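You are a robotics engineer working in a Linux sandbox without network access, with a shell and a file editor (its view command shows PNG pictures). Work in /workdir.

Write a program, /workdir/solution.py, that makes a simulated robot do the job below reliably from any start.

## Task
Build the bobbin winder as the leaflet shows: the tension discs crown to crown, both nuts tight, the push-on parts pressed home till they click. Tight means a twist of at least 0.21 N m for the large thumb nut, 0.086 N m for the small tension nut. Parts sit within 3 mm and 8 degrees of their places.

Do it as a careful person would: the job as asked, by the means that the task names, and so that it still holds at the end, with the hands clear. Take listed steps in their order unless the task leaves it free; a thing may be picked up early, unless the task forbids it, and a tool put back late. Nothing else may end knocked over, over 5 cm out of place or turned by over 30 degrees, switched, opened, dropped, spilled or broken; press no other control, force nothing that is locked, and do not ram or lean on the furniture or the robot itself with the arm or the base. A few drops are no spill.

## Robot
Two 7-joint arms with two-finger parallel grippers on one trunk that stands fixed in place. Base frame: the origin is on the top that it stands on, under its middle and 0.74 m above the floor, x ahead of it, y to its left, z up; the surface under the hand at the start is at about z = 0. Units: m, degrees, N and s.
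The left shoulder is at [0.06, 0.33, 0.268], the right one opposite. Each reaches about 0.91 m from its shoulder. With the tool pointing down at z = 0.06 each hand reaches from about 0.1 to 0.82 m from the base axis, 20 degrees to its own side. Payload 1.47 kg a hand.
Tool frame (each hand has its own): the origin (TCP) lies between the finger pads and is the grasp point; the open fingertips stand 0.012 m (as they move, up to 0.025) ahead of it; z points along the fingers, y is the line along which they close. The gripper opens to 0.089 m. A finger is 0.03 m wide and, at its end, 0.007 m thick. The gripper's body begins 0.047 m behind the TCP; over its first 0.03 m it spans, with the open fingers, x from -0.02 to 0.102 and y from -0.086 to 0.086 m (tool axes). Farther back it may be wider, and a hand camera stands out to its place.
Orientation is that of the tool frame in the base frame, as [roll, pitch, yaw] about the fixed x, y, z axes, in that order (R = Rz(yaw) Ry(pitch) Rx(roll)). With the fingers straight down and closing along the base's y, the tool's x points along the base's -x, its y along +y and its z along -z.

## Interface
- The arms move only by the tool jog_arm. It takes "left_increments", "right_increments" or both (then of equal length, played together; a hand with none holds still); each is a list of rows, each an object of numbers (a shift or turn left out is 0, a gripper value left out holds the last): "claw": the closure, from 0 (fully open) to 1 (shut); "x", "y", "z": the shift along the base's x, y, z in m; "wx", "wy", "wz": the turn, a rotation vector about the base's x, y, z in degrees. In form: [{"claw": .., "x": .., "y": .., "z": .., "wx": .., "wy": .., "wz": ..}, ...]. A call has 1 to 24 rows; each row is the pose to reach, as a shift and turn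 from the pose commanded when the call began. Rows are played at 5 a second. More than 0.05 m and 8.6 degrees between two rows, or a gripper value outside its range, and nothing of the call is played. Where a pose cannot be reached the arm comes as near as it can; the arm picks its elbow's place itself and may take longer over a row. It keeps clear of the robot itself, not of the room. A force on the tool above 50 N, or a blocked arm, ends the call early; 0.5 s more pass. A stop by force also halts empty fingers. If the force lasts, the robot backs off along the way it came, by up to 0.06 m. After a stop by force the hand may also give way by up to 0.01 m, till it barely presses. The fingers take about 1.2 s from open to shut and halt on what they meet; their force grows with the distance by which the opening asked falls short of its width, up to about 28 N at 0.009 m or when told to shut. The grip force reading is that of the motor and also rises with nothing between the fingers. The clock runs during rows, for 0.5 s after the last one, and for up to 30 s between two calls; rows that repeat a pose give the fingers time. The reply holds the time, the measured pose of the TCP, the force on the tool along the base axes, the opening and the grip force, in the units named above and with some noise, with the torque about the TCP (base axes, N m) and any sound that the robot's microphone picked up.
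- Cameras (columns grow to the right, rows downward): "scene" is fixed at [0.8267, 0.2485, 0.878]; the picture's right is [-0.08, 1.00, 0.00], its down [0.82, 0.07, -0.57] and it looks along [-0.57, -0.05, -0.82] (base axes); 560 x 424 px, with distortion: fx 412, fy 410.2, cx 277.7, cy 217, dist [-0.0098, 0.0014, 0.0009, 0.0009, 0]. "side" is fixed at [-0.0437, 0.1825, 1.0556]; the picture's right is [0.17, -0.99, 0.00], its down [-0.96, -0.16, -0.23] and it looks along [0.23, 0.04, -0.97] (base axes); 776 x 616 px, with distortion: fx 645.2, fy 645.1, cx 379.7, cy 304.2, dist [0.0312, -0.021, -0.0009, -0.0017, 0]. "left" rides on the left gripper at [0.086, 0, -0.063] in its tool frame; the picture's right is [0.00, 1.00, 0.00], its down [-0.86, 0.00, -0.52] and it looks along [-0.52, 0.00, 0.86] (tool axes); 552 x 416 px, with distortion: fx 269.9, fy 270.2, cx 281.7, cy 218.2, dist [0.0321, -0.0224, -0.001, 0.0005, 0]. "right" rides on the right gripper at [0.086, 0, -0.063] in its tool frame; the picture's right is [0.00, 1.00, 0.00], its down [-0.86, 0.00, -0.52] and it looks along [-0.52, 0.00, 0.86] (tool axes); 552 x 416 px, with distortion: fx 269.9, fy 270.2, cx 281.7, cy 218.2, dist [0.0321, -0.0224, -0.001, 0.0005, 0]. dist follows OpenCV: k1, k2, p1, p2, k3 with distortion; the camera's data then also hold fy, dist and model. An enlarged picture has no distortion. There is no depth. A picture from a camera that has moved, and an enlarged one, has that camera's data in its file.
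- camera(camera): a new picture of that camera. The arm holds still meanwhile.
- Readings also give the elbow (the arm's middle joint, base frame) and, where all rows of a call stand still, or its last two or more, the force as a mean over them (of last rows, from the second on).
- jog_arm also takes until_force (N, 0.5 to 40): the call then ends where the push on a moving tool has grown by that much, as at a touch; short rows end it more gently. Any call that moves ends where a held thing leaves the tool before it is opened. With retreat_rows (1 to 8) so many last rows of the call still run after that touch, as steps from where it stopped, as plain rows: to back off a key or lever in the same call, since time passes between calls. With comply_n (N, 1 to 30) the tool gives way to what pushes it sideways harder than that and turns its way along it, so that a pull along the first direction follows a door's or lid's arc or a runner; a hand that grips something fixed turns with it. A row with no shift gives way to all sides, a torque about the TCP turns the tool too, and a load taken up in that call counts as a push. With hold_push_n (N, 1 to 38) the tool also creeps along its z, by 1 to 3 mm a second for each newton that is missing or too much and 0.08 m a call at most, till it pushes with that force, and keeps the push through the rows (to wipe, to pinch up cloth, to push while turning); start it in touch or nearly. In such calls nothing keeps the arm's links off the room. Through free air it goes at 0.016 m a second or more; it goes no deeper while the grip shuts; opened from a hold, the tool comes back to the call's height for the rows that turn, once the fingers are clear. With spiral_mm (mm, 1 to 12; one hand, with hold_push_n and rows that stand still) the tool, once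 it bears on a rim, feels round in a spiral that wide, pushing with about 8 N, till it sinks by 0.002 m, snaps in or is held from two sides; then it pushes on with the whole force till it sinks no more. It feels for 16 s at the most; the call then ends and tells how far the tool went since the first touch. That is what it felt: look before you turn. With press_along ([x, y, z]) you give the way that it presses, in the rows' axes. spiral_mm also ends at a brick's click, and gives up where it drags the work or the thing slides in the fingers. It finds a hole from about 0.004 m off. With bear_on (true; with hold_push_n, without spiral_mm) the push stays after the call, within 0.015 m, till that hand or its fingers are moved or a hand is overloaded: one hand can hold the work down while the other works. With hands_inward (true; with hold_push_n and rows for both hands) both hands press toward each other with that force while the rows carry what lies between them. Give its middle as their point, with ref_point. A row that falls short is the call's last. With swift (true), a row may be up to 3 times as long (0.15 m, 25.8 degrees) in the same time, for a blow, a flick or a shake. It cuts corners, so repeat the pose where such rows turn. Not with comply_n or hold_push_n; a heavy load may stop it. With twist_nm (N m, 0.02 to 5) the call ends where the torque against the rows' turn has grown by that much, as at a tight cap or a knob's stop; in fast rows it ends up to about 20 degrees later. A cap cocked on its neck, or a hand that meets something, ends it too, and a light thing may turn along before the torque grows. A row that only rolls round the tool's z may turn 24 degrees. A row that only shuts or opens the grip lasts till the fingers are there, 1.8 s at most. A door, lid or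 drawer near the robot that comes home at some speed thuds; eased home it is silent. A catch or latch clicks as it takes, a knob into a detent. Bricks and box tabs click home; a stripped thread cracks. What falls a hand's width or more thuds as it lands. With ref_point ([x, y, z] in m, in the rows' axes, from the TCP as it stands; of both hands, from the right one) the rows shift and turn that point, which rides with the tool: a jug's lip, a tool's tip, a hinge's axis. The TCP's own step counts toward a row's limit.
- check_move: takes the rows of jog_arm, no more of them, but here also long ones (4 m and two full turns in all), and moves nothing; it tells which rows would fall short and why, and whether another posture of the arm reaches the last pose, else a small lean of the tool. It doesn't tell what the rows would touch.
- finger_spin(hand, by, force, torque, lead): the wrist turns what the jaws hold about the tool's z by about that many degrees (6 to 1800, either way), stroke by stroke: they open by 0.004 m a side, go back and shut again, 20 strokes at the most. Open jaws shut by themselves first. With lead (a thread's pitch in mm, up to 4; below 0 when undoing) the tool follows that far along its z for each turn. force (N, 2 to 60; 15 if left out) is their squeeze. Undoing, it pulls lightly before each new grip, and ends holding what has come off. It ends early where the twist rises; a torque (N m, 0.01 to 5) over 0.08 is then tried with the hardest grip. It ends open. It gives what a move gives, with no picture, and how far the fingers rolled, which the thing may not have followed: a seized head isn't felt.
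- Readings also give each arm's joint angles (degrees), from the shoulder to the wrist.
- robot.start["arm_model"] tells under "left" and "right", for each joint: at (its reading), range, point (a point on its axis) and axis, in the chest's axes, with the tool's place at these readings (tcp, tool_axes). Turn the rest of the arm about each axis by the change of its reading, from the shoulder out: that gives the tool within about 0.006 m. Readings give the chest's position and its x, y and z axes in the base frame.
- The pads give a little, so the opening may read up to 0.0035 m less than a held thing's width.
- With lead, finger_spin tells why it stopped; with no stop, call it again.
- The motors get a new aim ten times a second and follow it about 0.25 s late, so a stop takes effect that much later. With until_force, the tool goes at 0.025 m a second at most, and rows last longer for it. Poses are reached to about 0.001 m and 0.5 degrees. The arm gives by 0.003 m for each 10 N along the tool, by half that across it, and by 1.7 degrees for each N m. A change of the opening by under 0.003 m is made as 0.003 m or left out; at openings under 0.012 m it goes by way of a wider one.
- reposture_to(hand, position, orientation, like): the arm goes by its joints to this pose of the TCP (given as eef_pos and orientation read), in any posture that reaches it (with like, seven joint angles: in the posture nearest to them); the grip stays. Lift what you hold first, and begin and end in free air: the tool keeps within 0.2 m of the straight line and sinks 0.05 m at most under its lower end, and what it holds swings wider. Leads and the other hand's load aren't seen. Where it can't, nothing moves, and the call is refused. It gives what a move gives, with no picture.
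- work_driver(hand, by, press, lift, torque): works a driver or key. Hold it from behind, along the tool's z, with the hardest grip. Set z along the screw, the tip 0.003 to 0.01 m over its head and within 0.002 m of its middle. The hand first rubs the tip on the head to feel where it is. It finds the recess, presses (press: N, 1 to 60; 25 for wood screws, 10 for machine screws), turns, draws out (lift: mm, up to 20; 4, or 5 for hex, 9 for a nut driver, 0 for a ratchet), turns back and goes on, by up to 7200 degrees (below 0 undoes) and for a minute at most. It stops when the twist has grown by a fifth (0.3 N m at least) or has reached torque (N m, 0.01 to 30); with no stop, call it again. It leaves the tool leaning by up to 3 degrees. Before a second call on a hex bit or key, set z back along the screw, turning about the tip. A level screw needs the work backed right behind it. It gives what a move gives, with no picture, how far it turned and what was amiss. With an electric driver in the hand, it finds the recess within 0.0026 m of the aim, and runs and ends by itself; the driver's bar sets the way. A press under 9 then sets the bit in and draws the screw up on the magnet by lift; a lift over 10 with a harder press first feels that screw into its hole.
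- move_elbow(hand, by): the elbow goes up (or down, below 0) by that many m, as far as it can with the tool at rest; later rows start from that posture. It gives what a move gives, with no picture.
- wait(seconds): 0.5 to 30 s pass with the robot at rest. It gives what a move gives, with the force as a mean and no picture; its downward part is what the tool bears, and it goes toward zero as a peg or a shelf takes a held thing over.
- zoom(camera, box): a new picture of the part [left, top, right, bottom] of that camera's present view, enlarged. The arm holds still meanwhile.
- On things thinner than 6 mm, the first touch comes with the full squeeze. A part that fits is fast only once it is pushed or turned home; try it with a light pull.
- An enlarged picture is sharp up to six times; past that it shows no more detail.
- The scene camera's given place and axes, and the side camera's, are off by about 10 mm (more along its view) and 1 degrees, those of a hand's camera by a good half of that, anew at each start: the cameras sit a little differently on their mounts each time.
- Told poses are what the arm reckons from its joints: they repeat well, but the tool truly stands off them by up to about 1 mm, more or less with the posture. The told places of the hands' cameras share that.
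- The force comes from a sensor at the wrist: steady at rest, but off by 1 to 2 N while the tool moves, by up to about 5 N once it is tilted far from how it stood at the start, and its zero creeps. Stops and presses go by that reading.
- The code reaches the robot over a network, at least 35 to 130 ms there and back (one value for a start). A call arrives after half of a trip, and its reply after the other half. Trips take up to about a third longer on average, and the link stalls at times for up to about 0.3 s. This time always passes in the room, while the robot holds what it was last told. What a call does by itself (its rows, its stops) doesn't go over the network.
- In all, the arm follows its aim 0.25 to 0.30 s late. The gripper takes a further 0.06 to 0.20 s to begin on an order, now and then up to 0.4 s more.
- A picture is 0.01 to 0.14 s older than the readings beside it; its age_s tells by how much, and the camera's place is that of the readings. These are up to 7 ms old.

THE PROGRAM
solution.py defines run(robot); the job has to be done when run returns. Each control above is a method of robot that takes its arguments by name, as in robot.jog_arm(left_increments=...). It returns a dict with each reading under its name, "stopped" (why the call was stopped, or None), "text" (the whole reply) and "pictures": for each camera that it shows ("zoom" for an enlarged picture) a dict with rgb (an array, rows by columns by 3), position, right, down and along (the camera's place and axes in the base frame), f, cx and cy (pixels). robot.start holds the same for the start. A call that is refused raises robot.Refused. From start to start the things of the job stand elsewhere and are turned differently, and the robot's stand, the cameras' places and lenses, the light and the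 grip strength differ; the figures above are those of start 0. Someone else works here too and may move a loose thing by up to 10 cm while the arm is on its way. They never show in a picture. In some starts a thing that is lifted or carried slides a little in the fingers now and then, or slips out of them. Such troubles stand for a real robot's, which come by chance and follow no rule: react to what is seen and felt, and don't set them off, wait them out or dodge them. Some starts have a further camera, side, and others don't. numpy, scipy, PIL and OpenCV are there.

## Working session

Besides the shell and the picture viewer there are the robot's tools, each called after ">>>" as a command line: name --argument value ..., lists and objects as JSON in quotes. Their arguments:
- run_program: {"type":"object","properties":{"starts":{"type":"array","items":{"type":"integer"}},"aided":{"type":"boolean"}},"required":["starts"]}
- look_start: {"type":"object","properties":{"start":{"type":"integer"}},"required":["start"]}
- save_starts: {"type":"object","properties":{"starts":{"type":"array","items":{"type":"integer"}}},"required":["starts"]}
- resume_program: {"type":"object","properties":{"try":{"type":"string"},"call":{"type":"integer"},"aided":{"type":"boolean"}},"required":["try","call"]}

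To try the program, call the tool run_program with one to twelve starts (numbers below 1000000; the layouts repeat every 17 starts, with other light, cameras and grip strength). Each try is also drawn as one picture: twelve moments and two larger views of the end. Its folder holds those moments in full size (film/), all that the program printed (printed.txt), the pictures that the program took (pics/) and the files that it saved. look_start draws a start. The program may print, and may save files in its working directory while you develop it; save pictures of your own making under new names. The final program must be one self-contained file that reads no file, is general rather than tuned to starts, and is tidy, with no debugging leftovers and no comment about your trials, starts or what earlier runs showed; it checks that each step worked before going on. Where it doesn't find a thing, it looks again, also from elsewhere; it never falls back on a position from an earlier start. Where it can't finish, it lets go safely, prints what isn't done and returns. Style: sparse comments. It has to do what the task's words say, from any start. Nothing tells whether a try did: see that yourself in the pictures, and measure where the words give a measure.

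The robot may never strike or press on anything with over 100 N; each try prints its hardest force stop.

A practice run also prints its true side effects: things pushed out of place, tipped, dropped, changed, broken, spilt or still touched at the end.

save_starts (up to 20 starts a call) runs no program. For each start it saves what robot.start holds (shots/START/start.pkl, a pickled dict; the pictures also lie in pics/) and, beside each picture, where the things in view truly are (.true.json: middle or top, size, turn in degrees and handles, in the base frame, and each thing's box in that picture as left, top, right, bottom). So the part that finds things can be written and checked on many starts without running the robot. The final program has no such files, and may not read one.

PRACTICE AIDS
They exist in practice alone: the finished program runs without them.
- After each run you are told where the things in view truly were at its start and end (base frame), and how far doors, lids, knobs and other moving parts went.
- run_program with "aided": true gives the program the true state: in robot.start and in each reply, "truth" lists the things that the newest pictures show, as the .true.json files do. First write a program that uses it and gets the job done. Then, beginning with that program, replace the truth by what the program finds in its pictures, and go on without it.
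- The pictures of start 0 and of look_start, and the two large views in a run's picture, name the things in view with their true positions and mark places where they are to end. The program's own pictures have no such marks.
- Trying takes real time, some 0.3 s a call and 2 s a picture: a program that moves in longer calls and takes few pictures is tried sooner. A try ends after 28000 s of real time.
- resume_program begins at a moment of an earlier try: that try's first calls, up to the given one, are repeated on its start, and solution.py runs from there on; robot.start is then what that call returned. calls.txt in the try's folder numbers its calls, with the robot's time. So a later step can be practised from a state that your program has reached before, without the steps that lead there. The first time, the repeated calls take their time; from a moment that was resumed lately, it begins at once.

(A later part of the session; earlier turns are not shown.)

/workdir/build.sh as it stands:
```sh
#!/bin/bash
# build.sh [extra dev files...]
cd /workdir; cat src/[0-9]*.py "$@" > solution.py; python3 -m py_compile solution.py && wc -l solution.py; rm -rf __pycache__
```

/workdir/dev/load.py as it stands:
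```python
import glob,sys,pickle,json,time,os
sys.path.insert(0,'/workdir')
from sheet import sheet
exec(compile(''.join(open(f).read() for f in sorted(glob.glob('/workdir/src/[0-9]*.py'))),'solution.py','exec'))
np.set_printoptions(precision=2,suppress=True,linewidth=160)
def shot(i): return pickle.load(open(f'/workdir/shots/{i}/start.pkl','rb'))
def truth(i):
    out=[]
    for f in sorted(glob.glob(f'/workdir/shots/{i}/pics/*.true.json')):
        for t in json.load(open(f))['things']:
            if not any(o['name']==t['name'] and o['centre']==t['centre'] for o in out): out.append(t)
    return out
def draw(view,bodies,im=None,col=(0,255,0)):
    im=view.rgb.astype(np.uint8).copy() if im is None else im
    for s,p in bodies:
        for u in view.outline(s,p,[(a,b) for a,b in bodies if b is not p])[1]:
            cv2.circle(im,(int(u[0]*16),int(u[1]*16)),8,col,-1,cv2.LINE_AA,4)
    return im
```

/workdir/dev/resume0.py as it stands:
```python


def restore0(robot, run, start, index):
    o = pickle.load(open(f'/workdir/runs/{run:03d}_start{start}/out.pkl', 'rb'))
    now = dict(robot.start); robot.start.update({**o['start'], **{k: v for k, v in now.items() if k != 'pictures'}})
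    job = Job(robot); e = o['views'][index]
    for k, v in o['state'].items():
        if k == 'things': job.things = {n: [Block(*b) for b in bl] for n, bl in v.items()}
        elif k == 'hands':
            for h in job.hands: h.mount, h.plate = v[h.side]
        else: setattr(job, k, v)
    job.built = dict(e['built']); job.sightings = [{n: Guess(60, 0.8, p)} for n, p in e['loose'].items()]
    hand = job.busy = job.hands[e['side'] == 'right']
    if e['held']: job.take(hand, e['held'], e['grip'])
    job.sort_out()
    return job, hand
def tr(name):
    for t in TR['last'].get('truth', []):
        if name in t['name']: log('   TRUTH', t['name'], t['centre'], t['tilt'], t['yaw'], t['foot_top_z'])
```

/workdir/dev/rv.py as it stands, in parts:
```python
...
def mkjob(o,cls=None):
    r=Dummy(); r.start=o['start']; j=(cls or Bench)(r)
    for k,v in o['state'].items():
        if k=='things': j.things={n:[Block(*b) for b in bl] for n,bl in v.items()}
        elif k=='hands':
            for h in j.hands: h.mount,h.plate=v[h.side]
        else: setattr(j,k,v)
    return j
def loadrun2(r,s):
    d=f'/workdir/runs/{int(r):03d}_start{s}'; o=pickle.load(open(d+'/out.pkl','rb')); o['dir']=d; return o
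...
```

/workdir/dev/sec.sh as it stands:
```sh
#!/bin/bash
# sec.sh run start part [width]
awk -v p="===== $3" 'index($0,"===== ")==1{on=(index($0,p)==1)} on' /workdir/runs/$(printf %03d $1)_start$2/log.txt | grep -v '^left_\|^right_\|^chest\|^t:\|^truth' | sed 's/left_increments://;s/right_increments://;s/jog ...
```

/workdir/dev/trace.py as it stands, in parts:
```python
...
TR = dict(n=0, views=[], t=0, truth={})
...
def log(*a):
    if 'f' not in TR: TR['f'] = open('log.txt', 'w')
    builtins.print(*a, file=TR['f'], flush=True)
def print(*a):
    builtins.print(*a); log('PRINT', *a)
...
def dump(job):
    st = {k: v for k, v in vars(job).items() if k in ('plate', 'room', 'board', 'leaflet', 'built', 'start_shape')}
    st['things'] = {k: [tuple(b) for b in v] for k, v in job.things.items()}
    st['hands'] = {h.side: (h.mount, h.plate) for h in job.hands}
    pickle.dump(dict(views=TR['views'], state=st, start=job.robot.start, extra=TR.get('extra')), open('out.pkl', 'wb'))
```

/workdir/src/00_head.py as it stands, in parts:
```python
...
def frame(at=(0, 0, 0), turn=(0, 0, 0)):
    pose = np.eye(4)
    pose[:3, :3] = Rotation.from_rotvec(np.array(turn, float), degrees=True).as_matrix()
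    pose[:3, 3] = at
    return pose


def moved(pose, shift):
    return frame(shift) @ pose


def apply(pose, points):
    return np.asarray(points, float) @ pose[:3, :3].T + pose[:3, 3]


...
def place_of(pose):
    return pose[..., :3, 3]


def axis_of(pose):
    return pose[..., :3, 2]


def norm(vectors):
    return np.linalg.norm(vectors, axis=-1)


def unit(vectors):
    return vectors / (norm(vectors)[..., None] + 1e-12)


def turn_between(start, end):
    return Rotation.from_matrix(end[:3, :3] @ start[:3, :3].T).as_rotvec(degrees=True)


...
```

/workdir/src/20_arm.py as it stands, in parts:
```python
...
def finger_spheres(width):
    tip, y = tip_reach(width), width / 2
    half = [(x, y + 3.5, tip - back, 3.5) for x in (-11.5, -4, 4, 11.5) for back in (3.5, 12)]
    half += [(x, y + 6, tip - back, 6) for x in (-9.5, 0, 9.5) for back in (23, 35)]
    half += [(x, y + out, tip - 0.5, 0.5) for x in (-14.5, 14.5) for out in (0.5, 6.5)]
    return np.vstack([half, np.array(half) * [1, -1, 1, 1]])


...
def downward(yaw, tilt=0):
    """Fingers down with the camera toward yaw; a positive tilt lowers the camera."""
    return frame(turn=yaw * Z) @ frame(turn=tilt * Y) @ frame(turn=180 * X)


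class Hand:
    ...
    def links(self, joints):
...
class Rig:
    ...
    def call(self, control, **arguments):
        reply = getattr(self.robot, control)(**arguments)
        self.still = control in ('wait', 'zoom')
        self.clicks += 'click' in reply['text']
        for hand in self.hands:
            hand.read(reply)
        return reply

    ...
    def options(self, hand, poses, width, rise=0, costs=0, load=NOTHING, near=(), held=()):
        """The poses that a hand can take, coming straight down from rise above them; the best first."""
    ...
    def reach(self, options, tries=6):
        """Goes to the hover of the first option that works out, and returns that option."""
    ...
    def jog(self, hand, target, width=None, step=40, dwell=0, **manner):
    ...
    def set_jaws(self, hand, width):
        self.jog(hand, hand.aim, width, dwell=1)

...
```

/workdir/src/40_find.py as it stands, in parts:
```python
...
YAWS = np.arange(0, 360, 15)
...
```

View /workdir/v/a.png

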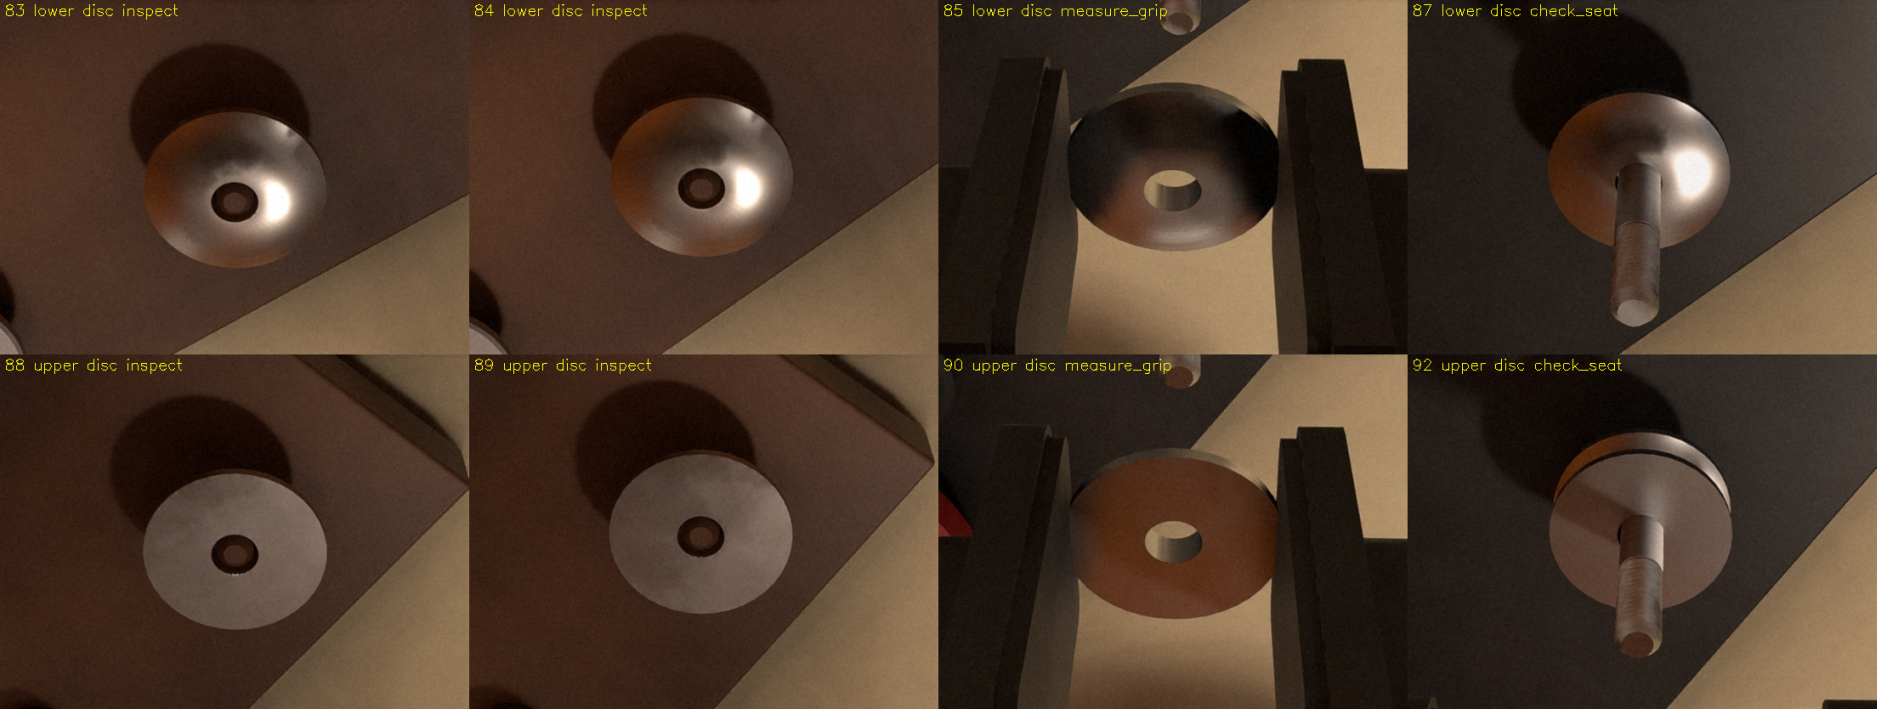

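```bash
cd /workdir && grep finger_spin runs/011_start3/calls.txt runs/011_start7/calls.txt; grep -B3 finger_spin runs/011_start7/log.txt | grep -v 'chest\|_\(elbow\|joint\|width\|finger\)' | sed 's/  */ /g' | cut -c1-170 | head -12; grep 'left_joint' runs/011_start7/log.txt
cat > dev/x_e2.py <<'EOF'


def run(robot):
    job, hand = restore0(robot, 11, 3, 81)
    def raw(target, dwell=2, step=4, **m):
        rows = job.rows(hand, target, None, step)
        r = job.call('jog_arm', left_increments=rows + rows[-1:] * dwell, **m); hand.aim = target; return r
    try:
        T = hand.aim
        job.call('wait', seconds=1); log('open', hand.torque, hand.force)
        job.jog(hand, T, 0, dwell=2); log('shut', hand.torque, hand.width, TR['last']['left_finger_force'])
        for a in list(range(1, 10)) + list(range(12, 60, 4)):
            r = raw(frame(place_of(T), -a * Z) @ moved(T, -place_of(T)))
            log(a, 'turn %.1f' % turn_between(T, hand.pose)[2], 'M', TR['last']['left_ft_torque'], 'F', hand.force, r.get('heard'))
        log(list(r.keys()))
        job.set_jaws(hand, 42); log('open', hand.torque); tr('nut')
    finally:
        dump(job)
EOF
./build.sh dev/trace.py dev/resume0.py dev/x_e2.py
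```

```text
runs/011_start3/calls.txt:265 354.1 s finger_spin
runs/011_start3/calls.txt:266 415.6 s finger_spin
runs/011_start3/calls.txt:267 471.7 s finger_spin
runs/011_start3/calls.txt:390 668.6 s finger_spin
runs/011_start3/calls.txt:391 728.8 s finger_spin
runs/011_start3/calls.txt:392 763.5 s finger_spin
runs/011_start7/calls.txt:300 400.1 s finger_spin
runs/011_start7/calls.txt:301 462.4 s finger_spin
runs/011_start7/calls.txt:302 498.5 s finger_spin
runs/011_start7/calls.txt:408 692.4 s finger_spin
runs/011_start7/calls.txt:409 752.6 s finger_spin
runs/011_start7/calls.txt:410 787.7 s finger_spin
ERR [-0.16 -0.44 -0.13]
 [338.1] jog_arm right_increments:8r:x=0.16 y=0.44 z=-7.00 until_force:6 -> [308.7 144.1 82.1] w26.5 F [ 0.1 -0.4 0.4] | 
ENTRY large nut -3.7287937477898794 [ 0.28 -0.39 0.27]
 [400.1] finger_spin hand:right by:1800 force:15 torque:0.273 lead:1.25 -> [308.2 143.8 79.1] w40.7 F [-0.1 0.4 -0.2] | fingers rolled: 930.0 / strokes: 6
--
fingers rolled: 930.0
strokes: 6
 [462.4] finger_spin hand:right by:1800 force:15 torque:0.273 lead:1.25 -> [307.7 144.5 77. ] w41.2 F [-0.2 -0.2 0.5] | fingers rolled: 900.0 / strokes: 6
--
fingers rolled: 900.0
strokes: 6
 [498.5] finger_spin hand:right by:1800 force:15 torque:0.273 lead:1.25 -> [308. 144.6 75.3] w40.7 F [-0.4 -0.3 0. ] the twist at the wrist rose to the torque asked for |
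left_joint angles: [65.3, -29.2, -36.3, 112.8, -16.7, 91.5, 107.3]
left_joint angles: [65.1, -29.2, -36.2, 112.8, -16.7, 91.4, 107.3]
left_joint angles: [65.1, -29.2, -36.1, 112.8, -16.7, 91.4, 107.2]
left_joint angles: [37.8, -30.2, -37.6, 112.8, -18.1, 91.9, 18.5]
left_joint angles: [37.8, -30.2, -37.6, 112.8, -18.1, 91.9, 18.5]
left_joint angles: [37.7, -30.2, -37.6, 112.8, -18.1, 91.9, 18.5]
1654 solution.py
```

>>> resume_program --try "011_start3" --call 267

```text
start 3: the program ran to its end; ended at 501 s after 24 calls; force stops 0; side effects: none; picture: runs/014_start3/film.png
truly, at the start (base frame, m): axle bush middle [0.417, 0.122, 0.012], turned 162.0 degrees; drive wheel middle [0.417, 0.393, 0.013], turned -12.0 degrees; flat washer middle [0.28, 0.01, 0.021], turned -90.0 degrees; bobbin spindle middle [0.445, 0.254, 0.018], turned 60.0 degrees; steel bobbin middle [0.501, 0.179, 0.006], turned -55.0 degrees; tension disc middle [0.28, -0.045, 0.022], turned -90.0 degrees; tension disc middle [0.28, -0.1, 0.022], turned -90.0 degrees; tension spring middle [0.324, -0.058, 0.019], turned -79.0 degrees; felt pad middle [0.335, 0.01, 0.022], turned -90.0 degrees; mint thread spool middle [0.489, 0.089, 0.028], turned 119.0 degrees; large thumb nut middle [0.281, 0.552, 0.008], turned -81.0 degrees; crank knob middle [0.174, 0.341, 0.01], turned -138.0 degrees; rubber tyre middle [0.335, -0.1, 0.024], turned -90.0 degrees; small tension nut middle [0.322, 0.416, 0.006], turned -7.0 degrees; guide post middle [0.459, -0.041, 0.007], turned 17.0 degrees; spool pin middle [0.39, 0.01, 0.047], turned -90.0 degrees
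truly, at the end (base frame, m): axle bush middle [0.315, 0.27, 0.03], turned -58.0 degrees; drive wheel middle [0.315, 0.27, 0.035], turned -31.0 degrees; flat washer middle [0.28, 0.01, 0.021], turned -90.0 degrees; bobbin spindle middle [0.315, 0.201, 0.034], turned 24.0 degrees; steel bobbin middle [0.398, 0.18, 0.01], turned 149.0 degrees; tension disc middle [0.28, -0.045, 0.022], turned -90.0 degrees; tension disc middle [0.28, -0.1, 0.022], turned -90.0 degrees; tension spring middle [0.324, -0.058, 0.019], turned -79.0 degrees; felt pad middle [0.335, 0.01, 0.022], turned -90.0 degrees; mint thread spool middle [0.489, 0.089, 0.028], turned 119.0 degrees; large thumb nut middle [0.315, 0.27, 0.052], turned -25.0 degrees; crank knob middle [0.174, 0.341, 0.01], turned -138.0 degrees; rubber tyre middle [0.315, 0.201, 0.022], turned -94.0 degrees; small tension nut middle [0.322, 0.416, 0.006], turned -7.0 degrees; guide post middle [0.459, -0.041, 0.007], turned 17.0 degrees; spool pin middle [0.39, 0.01, 0.047], turned -90.0 degrees
```

```bash
cd /workdir && grep -v '^  \[' runs/014_start3/log.txt | sed 's/  */ /g'; grep 'right_joint' runs/011_start7/log.txt
```

```text
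open [ 0.01 -0.06 0. ] [-0.5 -0.1 0. ]
shut [ 0.03 -0.08 0.01] 28.0 27.9
1 turn -0.5 M [-0.01, -0.11, 0.31] F [-0.6 -0.3 0. ] None
2 turn -1.3 M [0.0, -0.1, 0.28] F [-0.6 -0.3 0.4] None
3 turn -2.4 M [0.02, -0.1, 0.27] F [-0.6 -0.6 0.2] None
4 turn -3.5 M [0.05, -0.11, 0.25] F [-0.7 -0.7 0.4] None
5 turn -4.4 M [-0.04, -0.05, 0.25] F [-0.2 -0.1 0.4] None
6 turn -5.5 M [0.04, -0.06, 0.2] F [-0.2 -0.7 0.3] None
7 turn -6.4 M [-0.01, -0.16, 0.23] F [-1. -0.3 -0.2] None
8 turn -7.4 M [0.03, -0.11, 0.2] F [-0.6 -0.6 0.2] None
9 turn -8.6 M [0.05, -0.13, 0.17] F [-0.7 -0.9 0.2] None
12 turn -11.5 M [0.0, -0.07, 0.1] F [-0.7 -0.1 0.2] None
16 turn -15.7 M [0.03, -0.08, 0.1] F [-0.4 -0.6 0.2] None
20 turn -19.7 M [0.01, -0.05, 0.05] F [-0.6 -0.2 0.5] None
24 turn -22.9 M [0.01, -0.08, 0.37] F [-0.5 -1. 0.2] None
28 turn -27.1 M [0.04, 0.01, 0.39] F [-0.5 -0.8 0.3] None
32 turn -31.3 M [0.01, -0.1, 0.36] F [-1.3 -0.5 0.2] None
36 turn -35.5 M [0.04, -0.09, 0.26] F [-1. -0.7 0.1] None
40 turn -39.5 M [-0.01, -0.1, 0.25] F [-1. -0.3 0.2] None
44 turn -43.5 M [0.06, -0.06, 0.2] F [-0.4 -0.6 0.2] None
48 turn -47.6 M [0.01, -0.07, 0.12] F [-0.9 0. 0.3] None
52 turn -51.6 M [0.01, -0.06, 0.07] F [-1. -0.1 0.1] None
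56 turn -55.6 M [-0.02, -0.04, 0.05] F [-0.2 -0.7 -0.1] None
['stopped', 'text', 't', 'left_eef_pos', 'left_orientation', 'left_contact_force', 'left_mean force', 'left_ft_torque', 'left_width', 'left_finger_force', 'left_joint angles', 'left_elbow', 'right_eef_pos', 'right_orientation', 'right_contact_force', 'right_mean force', 'right_ft_torque', 'right_width', 'right_finger_force', 'right_joint angles', 'right_elbow', "left joints allow a turn about the tool's z of", 'chest position', 'chest axes', 'pictures']
open [ 0.03 -0.08 0.01]
right_joint angles: [64.6, 23.0, -2.7, 112.9, 2.8, 43.6, 156.7]
right_joint angles: [65.5, 23.0, -3.2, 113.5, 1.5, 42.5, 158.5]
right_joint angles: [53.4, 23.6, 9.6, 113.3, -5.7, 42.7, 88.6]
right_joint angles: [55.8, 8.2, 15.6, 134.9, -3.9, 38.0, 155.1]
right_joint angles: [52.8, 8.7, 18.3, 135.1, -3.9, 37.1, 155.0]
right_joint angles: [46.7, 9.2, 24.2, 135.4, -5.3, 36.5, 96.2]
```

```bash
cd /workdir && sed -i 's/restore0(robot, 11, 3, 81)/restore0(robot, 11, 3, 100)/; s/list(range(1, 10)) + list(range(12, 60, 4))/list(range(1, 6)) + list(range(8, 50, 3))/; s/        log(list(r.keys()))/        log(r["left joints allow a turn about the tool'"'"'s z of"])/' dev/x_e2.py && ./build.sh dev/trace.py dev/resume0.py dev/x_e2.py
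```

```text
1654 solution.py
```

>>> resume_program --try "011_start3" --call 392

```text
start 3: the program ran to its end; ended at 791 s after 22 calls; force stops 0; side effects: none; picture: runs/015_start3/film.png
truly, at the start (base frame, m): axle bush middle [0.417, 0.122, 0.012], turned 162.0 degrees; drive wheel middle [0.417, 0.393, 0.013], turned -12.0 degrees; flat washer middle [0.28, 0.01, 0.021], turned -90.0 degrees; bobbin spindle middle [0.445, 0.254, 0.018], turned 60.0 degrees; steel bobbin middle [0.501, 0.179, 0.006], turned -55.0 degrees; tension disc middle [0.28, -0.045, 0.022], turned -90.0 degrees; tension disc middle [0.28, -0.1, 0.022], turned -90.0 degrees; tension spring middle [0.324, -0.058, 0.019], turned -79.0 degrees; felt pad middle [0.335, 0.01, 0.022], turned -90.0 degrees; mint thread spool middle [0.489, 0.089, 0.028], turned 119.0 degrees; large thumb nut middle [0.281, 0.552, 0.008], turned -81.0 degrees; crank knob middle [0.174, 0.341, 0.01], turned -138.0 degrees; rubber tyre middle [0.335, -0.1, 0.024], turned -90.0 degrees; small tension nut middle [0.322, 0.416, 0.006], turned -7.0 degrees; guide post middle [0.459, -0.041, 0.007], turned 17.0 degrees; spool pin middle [0.39, 0.01, 0.047], turned -90.0 degrees
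truly, at the end (base frame, m): drive wheel middle [0.315, 0.27, 0.035], turned -31.0 degrees; flat washer middle [0.28, 0.01, 0.021], turned -90.0 degrees; bobbin spindle middle [0.315, 0.201, 0.034], turned 24.0 degrees; steel bobbin middle [0.398, 0.18, 0.01], turned 149.0 degrees; tension disc middle [0.283, 0.148, 0.026], turned -95.0 degrees; tension disc middle [0.283, 0.148, 0.03], turned -101.0 degrees; tension spring middle [0.283, 0.148, 0.039], turned -45.0 degrees; felt pad middle [0.335, 0.01, 0.022], turned -90.0 degrees; mint thread spool middle [0.489, 0.089, 0.028], turned 119.0 degrees; large thumb nut middle [0.315, 0.27, 0.052], turned -25.0 degrees; crank knob middle [0.156, 0.281, 0.01], turned 142.0 degrees; rubber tyre middle [0.315, 0.201, 0.022], turned -94.0 degrees; small tension nut middle [0.283, 0.148, 0.052], turned 79.0 degrees; guide post middle [0.459, -0.041, 0.007], turned 17.0 degrees; spool pin middle [0.39, 0.01, 0.047], turned -90.0 degrees; spool stopper middle [0.377, -0.039, 0.019], turned -98.0 degrees
```

```bash
cd /workdir && grep -v '^  \[' runs/015_start3/log.txt | sed 's/  */ /g'; grep heard runs/015_start3/log.txt
```

```text
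open [ 0.09 -0.07 0.01] [-0.7 -0.5 0.5]
shut [ 0.09 -0.08 0.02] 20.6 27.9
1 turn -0.9 M [-0.01, -0.07, 0.11] F [-1.2 0.2 1. ] None
2 turn -2.1 M [0.2, -0.03, 0.06] F [-0.4 -1. 0.1] None
3 turn -3.0 M [-0.03, -0.15, 0.11] F [-1.4 0.1 0.5] None
4 turn -4.0 M [0.03, -0.13, 0.13] F [-1.2 -0.1 0.4] None
5 turn -4.9 M [0.01, -0.09, 0.1] F [-0.9 -0.1 0.2] None
8 turn -8.2 M [0.05, -0.1, 0.12] F [-0.9 0. 1.2] None
11 turn -10.9 M [0.07, -0.11, 0.13] F [-0.5 -0.6 0.6] None
14 turn -14.0 M [0.06, -0.1, 0.15] F [-0.4 -0.3 0.3] None
17 turn -16.9 M [0.11, -0.06, 0.12] F [-0.7 -0.6 0.5] None
20 turn -20.0 M [0.02, -0.08, 0.12] F [ 0. -0.4 0.3] None
23 turn -23.1 M [0.06, -0.11, 0.13] F [-1.2 -0.5 0.3] None
26 turn -26.0 M [-0.05, -0.09, 0.08] F [ 0.9 -2.8 0.2] None
29 turn -29.0 M [-0.01, -0.07, 0.12] F [-0.9 -0.5 -0.1] None
32 turn -32.0 M [0.17, -0.16, 0.05] F [-0.7 -0.2 0.5] None
35 turn -34.9 M [0.04, -0.06, 0.08] F [ 0.7 -2.1 0.1] None
38 turn -38.1 M [0.11, -0.1, 0.06] F [-1.1 0.1 0.5] None
41 turn -41.1 M [0.04, -0.05, 0.11] F [-0.2 -0.6 0.4] None
44 turn -44.0 M [-0.04, -0.04, 0.13] F [-0.5 -0.2 0.4] None
47 turn -47.0 M [-0.01, -0.08, 0.18] F [ 0.3 -0.3 0.5] None
[50.0, -360.0]
open [ 0.04 -0.08 0.01]
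```

```bash
cd /workdir && grep -rh -o 'stopped in row[^|]*' runs/00*/printed.txt runs/0*/log.txt 2>/dev/null | sed 's/[0-9]\+/N/g' | awk 'length>100' | sort | uniq -c | head; dev/sec.sh 11 7 'spool pin' 200 | sed -n '14,60p'; cd dev; python3 t_plan2.py 3 washer | head -12
```

```text
     11 stopped in row N (left hand): the force on the tool changed by as much as was asked; the commanded pose now lies on the row's line, as far along as the tool got
      1 stopped in row N (left hand): the force on the tool changed by as much as was asked; the commanded pose now lies on the row's line, as far along as the tool got 
      5 stopped in row N (right hand): the force on the tool changed by as much as was asked; the commanded pose now lies on the row's line, as far along as the tool got
      5 stopped in row N (right hand): the force on the tool changed by as much as was asked; the commanded pose now lies on the row's line, as far along as the tool got 
 [863.6] jog 2r:z=6.00 -> [176.9 -91. 70.6] w6.4 F [ 0.4 -1. -0.4] | 
 [864.6] jog 2r:z=69.00 -> [177. -91.5 140. ] w6.4 F [ 0. -0.1 0.4] | 
 [866.0] reposture_to hand:right like:[69, -11, 0, 146, 0, 45, 38] -> [191. 13.7 129. ] w6.4 F [ 0.1 -0.5 -0.6] dq 4.0 | 
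 [867.1] wait seconds:0.5 -> [191.3 13.4 129.3] w6.4 F [ 0.3 -0.4 -0.4] | 
 view 117 right at [191. 14. 99.] 102.0
GRIP spool pin [-0.57 -0.19 0.01 0.11 0.97 -0.01] [-1.23 -0.19 0.92 0.1 1.45 -0. ] (0.5647384716351252, 206.61506544576162) (0.5546297222141567, 208.72717704613052)
 view 118 right at [192. 14. 12.] 34
HOME spool pin [ 0.72 -0.14] 0.6653812468581531 25.69110401656067
 [868.4] jog 3r:x=1.70 y=0.30 z=-53.01 wx=-0.60 wy=0.77 -> [193.6 13.6 76.1] w6.4 F [ 0.2 -0.5 -0.4] | 
ERR [ 0.05 -0.34 -0.03]
 [870.6] jog 8r:x=-0.05 y=0.34 z=-7.00 until_force:6 -> [194.1 14.1 71.2] w6.4 F [ 1.1 -2.2 4.1] | 
ENTRY spool pin -1.9277808418419156 [ 0.6 -0.18 2.07]
 [887.4] jog 3r: hold_push_n:10 spiral_mm:3 press_along:[0, 0, -1] -> [193.8 13.9 67.5] w6.4 F [ 5.2 -1.9 8.7] | the right tool went since the first touch: [-0.0002, -0.0003, -0.0038]
SPIRAL spool pin -5.634403550711539
 [888.7] jog 4r:z=-3.87 wx=-0.72 wy=1.16 wz=0.53 until_force:6 -> [193.7 14. 67.5] w6.4 F [ 0. -0.9 1. ] stopped in row 4 (right hand): the force on the tool changed by as much as was asked; the | 
SEAT spool pin -8.881784197001252e-16 2.3645720528205914
 [892.7] jog 17r:z=-16.37 until_force:38 -> [195.5 15.8 61.2] w6.4 F [-0.3 -9.2 24.6] | heard: snap
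PUSH spool pin -3.934338124735625 0
 [894.5] jog 2r:claw=0.83 -> [195.5 15.5 61.1] w16.0 F [ 0.1 -0.3 0.4] | 
 [895.4] jog 2r:z=67.93 -> [194. 14.5 119.7] w16.0 F [ 0.3 -0.1 1. ] | 
 [896.6] reposture_to hand:right like:[69, -14, 0, 144, 0, 50, 39] -> [191.5 13.9 160.2] w16.0 F [0.2 0. 0.2] dq 2.0 | 
 [898.0] jog 2r:claw=1.00 -> [191.5 13.7 160. ] w0.0 F [ 0.1 -0.1 0.4] | 
 [899.0] jog 1r:z=-35.00 -> [191.3 12.8 124.7] w0.0 F [ 0.6 -0.2 0.2] | 
 [901.1] jog 7r:x=0.56 y=0.84 z=-12.00 until_force:4 -> [192.3 14.7 115.3] w0.0 F [-0.4 -0.7 0.9] stopped in row 7 (right hand): the force on the tool changed by as much as was asked; the | 
TOUCH spool pin 0.409638594773412
 [904.7] jog 15r:z=-14.41 until_force:38 -> [194.6 19.9 114.7] w0.0 F [-0.7 -2.8 25.2] | 
PRESS spool pin -0.1903614052265823 0
 [905.6] jog 2r:x=-2.74 y=-6.26 z=45.19 wx=-1.16 wy=0.60 wz=-0.11 claw=0.80 -> [189.8 7.6 145.7] w18.1 F [ 0. -0.3 0.1] | 
 [906.7] wait seconds:0.5 -> [189.5 7.9 146.1] w18.1 F [-0.1 -0.4 0.2] | 
 view 119 right at [192. 14. 35.] 116.60000000000001
CHECK spool pin [ 0.32 -0.36 -0.57 -0.55 -0.59 0. ] (0.6670238293507249, 255.06986591319247)
[[  1.     0.     0.   281.72]
 [  0.     1.     0.    11.5 ]
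 [  0.     0.     1.    12.  ]
 [  0.     0.     0.     1.  ]] 71.76017657049098
left 0 24 room [-3.9  6.8 10.   9.2  8.5  8.2  8.1  8.1] 64
    (np.float64(0.0), np.float64(0.0), np.float64(26.0), np.float64(0.0), np.float64(0.0), np.float64(-20.0)) 10.6 place room [4. 4. 4. 4. 4. 4. 4. 4. 4. 4. 4. 4. 4. 4. 4. 4. 4. 4. 4. 4. 4. 4. 4. 4.] [np.float64(2.4), np.float64(2.4)]
right 0 24 room [-3.9  6.8 10.   9.2  8.5  8.2  8.1  8.1] 64
    (np.float64(0.0), np.float64(0.0), np.float64(26.0), np.float64(0.0), np.float64(0.0), np.float64(-20.0)) 10.5 place room [4. 4. 4. 3. 3. 3. 3. 4. 4. 4. 4. 4. 4. 4. 4. 3. 3. 3. 3. 4. 4. 4. 4. 4.] [np.float64(3.4), np.float64(3.4)]
```

```bash
cd /workdir && grep -n -A3 '===== bush' runs/011_start7/log.txt | cut -c1-140; grep -B1 '===== bush' runs/011_start7/log.txt | head -1 | cut -c1-60;  awk '$2>120 && $2<150' runs/011_start7/calls.txt | tail -22 | tr '\n' ';'; cat > dev/x_e3.py <<'EOF'


def run(robot):
    job, hand = restore0(robot, 11, 7, 69)
    data = TR['extra'] = []
    try:
        for hand in job.hands:
            job.set_jaws(hand, 0)
            for tilt, (u, v) in ((0, (100, -30)), (0, (-110, 0)), (-55, (100, 35))):
                poses = [moved(downward(yaw, tilt), apply(hand.plate, (u, v, 0))) for yaw in YAWS]
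                poses = [moved(p, (hand.plate[2, 3] + 1.5 - apply(p, finger_spheres(0)[:, :3])[:, 2].min()) * Z) for p in poses]
                o = job.reach(job.options(hand, poses, 0, 60, near=('plate',), held=('unseen',)))
                if o is None: continue
                job.jog(hand, moved(o.pose, 2 * Z), dwell=2); rest, rest_m = hand.force, hand.torque
                for k in range(14):
                    t = moved(o.pose, -2 * k * Z)
                    if k > 5: t = moved(t, job.random.normal(0, 1.2, 3) * [1, 1, 0])
                    rows = job.rows(hand, t); job.call('jog_arm', **{hand.side + '_increments': rows * 2}); hand.aim = t
                    data.append((hand.side, hand.joints, hand.pose, t, hand.force - rest, hand.torque - rest_m))
                    if hand.force[2] - rest[2] > 30: break
                job.jog(hand, o.hover)
    finally:
        dump(job)
EOF
./build.sh dev/trace.py dev/resume0.py dev/x_e3.py
```

```text
130:===== bush 19.227266057
131-  [121.0] reposture_to hand:left like:[13, -10, 0, 151, 0, 39, 46] -> [403.4 251.7 102.1] w88.8 F [ 0.1  0.1 -0.3] dq 1.0  | 
132-  [123.0] jog_arm left_increments:2r:claw=0.70 -> [403.4 252.  102.2] w26.5 F [ 0.1  0.3 -0.3]   | 
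133-  [124.0] wait seconds:0.5 -> [403.4 252.  102.2] w26.5 F [ 0.1  0.3 -0.3]   | 
LOOSE {'lower disc': 45, 'spool pin': 119, 'tyre': 131, 'spr
140 125.3 s jog_arm;141 126.9 s jog_arm;142 128.3 s jog_arm;143 130.0 s jog_arm;144 131.0 s jog_arm;145 132.0 s jog_arm;146 133.3 s reposture_to;147 133.4 s check_move;148 134.4 s wait;149 134.5 s zoom;150 134.6 s zoom;151 135.6 s jog_arm;152 137.7 s jog_arm;153 139.9 s jog_arm;154 141.5 s jog_arm;155 142.8 s jog_arm;156 143.8 s jog_arm;157 144.9 s wait;158 144.9 s zoom;159 147.7 s reposture_to;160 147.7 s check_move;161 149.7 s jog_arm;1659 solution.py
```

>>> resume_program --try "011_start7" --call 138

```text
start 7: the program ran to its end; ended at 213 s after 78 calls; force stops 0; side effects: none; picture: runs/016_start7/film.png
truly, at the start (base frame, m): axle bush middle [0.403, 0.252, 0.012], turned -151.0 degrees; drive wheel middle [0.463, 0.122, 0.013], turned -131.0 degrees; flat washer middle [0.099, -0.014, 0.021], turned -135.0 degrees; bobbin spindle middle [0.529, 0.236, 0.018], turned -18.0 degrees; steel bobbin middle [0.253, 0.343, 0.006], turned 60.0 degrees; tension disc middle [0.06, -0.053, 0.022], turned -135.0 degrees; tension disc middle [0.021, -0.092, 0.022], turned -135.0 degrees; tension spring middle [0.104, -0.115, 0.019], turned -135.0 degrees; felt pad middle [0.138, -0.053, 0.022], turned -135.0 degrees; mint thread spool middle [0.36, 0.02, 0.028], turned -54.0 degrees; large thumb nut middle [0.173, 0.192, 0.008], turned -120.0 degrees; crank knob middle [0.32, 0.408, 0.01], turned -179.0 degrees; rubber tyre middle [0.06, -0.131, 0.024], turned -135.0 degrees; small tension nut middle [0.249, 0.28, 0.006], turned 141.0 degrees; guide post middle [0.017, 0.124, 0.007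], turned -21.0 degrees; spool pin middle [0.177, -0.092, 0.047], turned -135.0 degrees
truly, at the end (base frame, m): axle bush middle [0.403, 0.252, 0.012], turned -151.0 degrees; drive wheel middle [0.463, 0.122, 0.013], turned -131.0 degrees; flat washer middle [0.099, -0.014, 0.021], turned -135.0 degrees; bobbin spindle middle [0.529, 0.236, 0.018], turned -18.0 degrees; steel bobbin middle [0.253, 0.343, 0.006], turned 60.0 degrees; tension disc middle [0.06, -0.053, 0.022], turned -135.0 degrees; tension disc middle [0.021, -0.092, 0.022], turned -135.0 degrees; tension spring middle [0.104, -0.115, 0.019], turned -135.0 degrees; felt pad middle [0.138, -0.053, 0.022], turned -135.0 degrees; mint thread spool middle [0.36, 0.02, 0.028], turned -54.0 degrees; large thumb nut middle [0.173, 0.192, 0.008], turned -120.0 degrees; crank knob middle [0.32, 0.408, 0.01], turned -179.0 degrees; rubber tyre middle [0.06, -0.131, 0.024], turned -135.0 degrees; small tension nut middle [0.249, 0.28, 0.006], turned 141.0 degrees; guide post middle [0.017, 0.124, 0.007], turned -21.0 degrees; spool pin middle [0.177, -0.092, 0.047], turned -135.0 degrees
```

```bash
cd /workdir/dev && cat > fitk.py <<'EOF'
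from rv import *
from scipy.optimize import nnls
o=loadrun2(16,7); j=mkjob(o)
A=[];B=[]
for side,q,pose,t,F,M in o['extra']:
    h=j.hands[side=='right']; L=h.links(q[None])[0]
    ax=np.einsum('jab,jb->ja',L[:7,:3,:3],h.axes); pt=np.einsum('jab,jb->ja',L[:7,:3,:3],h.points)+place_of(L[:7])
    J=np.c_[np.cross(ax,place_of(pose)-pt),ax]  # mm/rad
    tau=J[:,:3]@F/1000+J[:,3:]@M
    d=np.r_[place_of(pose-t),np.radians(turn_between(t,pose))]
    if F[2]>3:
        A.append((J*tau[:,None]).T*np.array([1,1,1,200,200,200])[:,None]);B.append(d*[1,1,1,200,200,200])
        if len(A)%4==0: print(side,np.degrees(q).round(),F,d[:3],np.degrees(d[3:]))
A=np.vstack(A);B=np.concatenate(B); c,_=nnls(A,B); print('K Nm/rad',1/(c+1e-9),'res',(A@c-B).reshape(-1,6).std(0),B.reshape(-1,6).std(0))
EOF
python3 fitk.py
```

```text
left [ 67.  -7.   3. 163.   1.  24.  54.] [-3.4  8.3 20.7] [ 0.19 -0.51  7.11] [-0.1   0.03 -0.1 ]
left [ 30.  -4.   0. 160.  -0.  24.  30.] [-5.   2.9 14.5] [-0.44 -0.02  5.01] [0. 0. 0.]
left [  37.   21.    2.  137.   57.   65. -157.] [-0.4  1.1  3.3] [-0.02  0.51  0.89] [-0.1  -0.06  0.06]
left [  37.   21.    2.  136.   57.   66. -157.] [-3.1  6.5 27.9] [0.38 0.61 8.69] [-0.5   0.64 -0.14]
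right [ 70.   7.   4. 145.  -1.  28.  60.] [-1.5 -5.6 13.3] [0.1  0.11 4.71] [-0.1  -0.03  0.1 ]
right [ 70.   7.   4. 145.  -1.  28.  60.] [  2.  -14.   32.4] [ 2.79  0.38 12.61] [-0.19 -0.05  0.1 ]
right [ 61.  34.  -0. 103.   0.  43.  61.] [-5.  -8.9 17.7] [-0.23  0.49  8.61] [-0.2 -0.   0.3]
right [ 61.  34.  -0. 102.   0.  43.  61.] [ -8.5 -13.   31.1] [-0.31  1.58 16.81] [0.1 0.  0. ]
right [  26.   51.   39.   98.  -10.   95. -152.] [-1.1 -5.8 22.3] [0.2  0.03 6.59] [-0.46  0.38  0.08]
K Nm/rad [7.28e+02 4.76e+02 3.48e+03 1.00e+09 2.08e+02 2.43e+02 2.87e+01] res [1.03 1.71 2.29 1.48 0.5  0.42] [0.65 0.59 3.99 0.71 0.76 0.48]
```

```bash
cd /workdir/dev && cat > fitk.py <<'EOF'
from rv import *
from scipy.optimize import nnls
o=loadrun2(16,7); j=mkjob(o)
A=[];B=[];rows=[]
for side,q,pose,t,F,M in o['extra']:
    h=j.hands[side=='right']; L=h.links(q[None])[0]
    ax=np.einsum('jab,jb->ja',L[:7,:3,:3],h.axes); pt=np.einsum('jab,jb->ja',L[:7,:3,:3],h.points)+place_of(L[:7])
    J=np.c_[np.cross(ax,place_of(pose)-pt),ax]  # mm/rad
    tau=J[:,:3]@F/1000+J[:,3:]@M
    d=np.r_[place_of(pose-t),np.radians(turn_between(t,pose))]
    z=axis_of(pose); Fz=z*(z@F)
    if F[2]>3:
        a=np.c_[(J*tau[:,None]).T,np.r_[Fz,0,0,0],np.r_[F-Fz,0,0,0],np.r_[0,0,0,M]]
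        A.append(a*np.array([1,1,1,200,200,200])[:,None]);B.append(d*[1,1,1,200,200,200])
        rad=unit((place_of(pose)-h.foot)*[1,1,0]); rows.append((side,round(norm((place_of(pose)-h.foot)[:2])),round(-pose[2,2],1),F[2],F@rad,d[2],d[:3]@rad))
A=np.vstack(A);B=np.concatenate(B); c,_=nnls(A,B); print('K Nm/rad',1/(c[:7]+1e-9),c[7:],'res',(A@c-B).reshape(-1,6).std(0),B.reshape(-1,6).std(0))
for r in rows[::2]: print(r[:3],np.array(r[3:]))
EOF
python3 fitk.py
```

```text
K Nm/rad [ 791.64 1143.89 1139.56 1537.2   453.14  549.4   217.36] [0.28 0.11 0.02] res [0.33 0.36 0.32 0.27 0.25 0.43] [0.65 0.59 3.99 0.71 0.76 0.48]
('left', 304, np.float64(1.0)) [ 3.9  -1.56  1.21  0.49]
('left', 304, np.float64(1.0)) [14.9  -6.62  5.11  0.58]
('left', 304, np.float64(1.0)) [ 26.4  -11.41   9.11   0.55]
('left', 318, np.float64(1.0)) [ 8.8  -3.41  3.11 -0.43]
('left', 318, np.float64(1.0)) [20.2  -8.42  7.01 -0.38]
('left', 318, np.float64(1.0)) [ 32.6  -14.87  11.01  -0.81]
('left', 363, np.float64(0.6)) [ 9.   -2.55  2.89 -0.42]
('left', 363, np.float64(0.6)) [21.5  -5.69  6.79 -0.43]
('left', 363, np.float64(0.6)) [34.1  -7.27 10.59  0.03]
('right', 392, np.float64(1.0)) [ 8.6  -3.34  2.71  0.14]
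('right', 392, np.float64(1.0)) [18.5  -8.15  6.71  0.14]
('right', 392, np.float64(1.0)) [ 27.2  -10.46  10.61   1.27]
('right', 574, np.float64(1.0)) [ 6.4  -3.18  2.61  0.23]
('right', 574, np.float64(1.0)) [13.9  -7.75  6.61  0.32]
('right', 574, np.float64(1.0)) [20.1  -9.34 10.61  1.32]
('right', 576, np.float64(1.0)) [ 27.3  -14.09  14.81   1.76]
('right', 364, np.float64(0.6)) [ 3.4  -1.02  0.79 -0.16]
('right', 364, np.float64(0.6)) [16.3  -4.24  4.69  0.07]
('right', 364, np.float64(0.6)) [28.5  -7.05  8.59  0.2 ]
```

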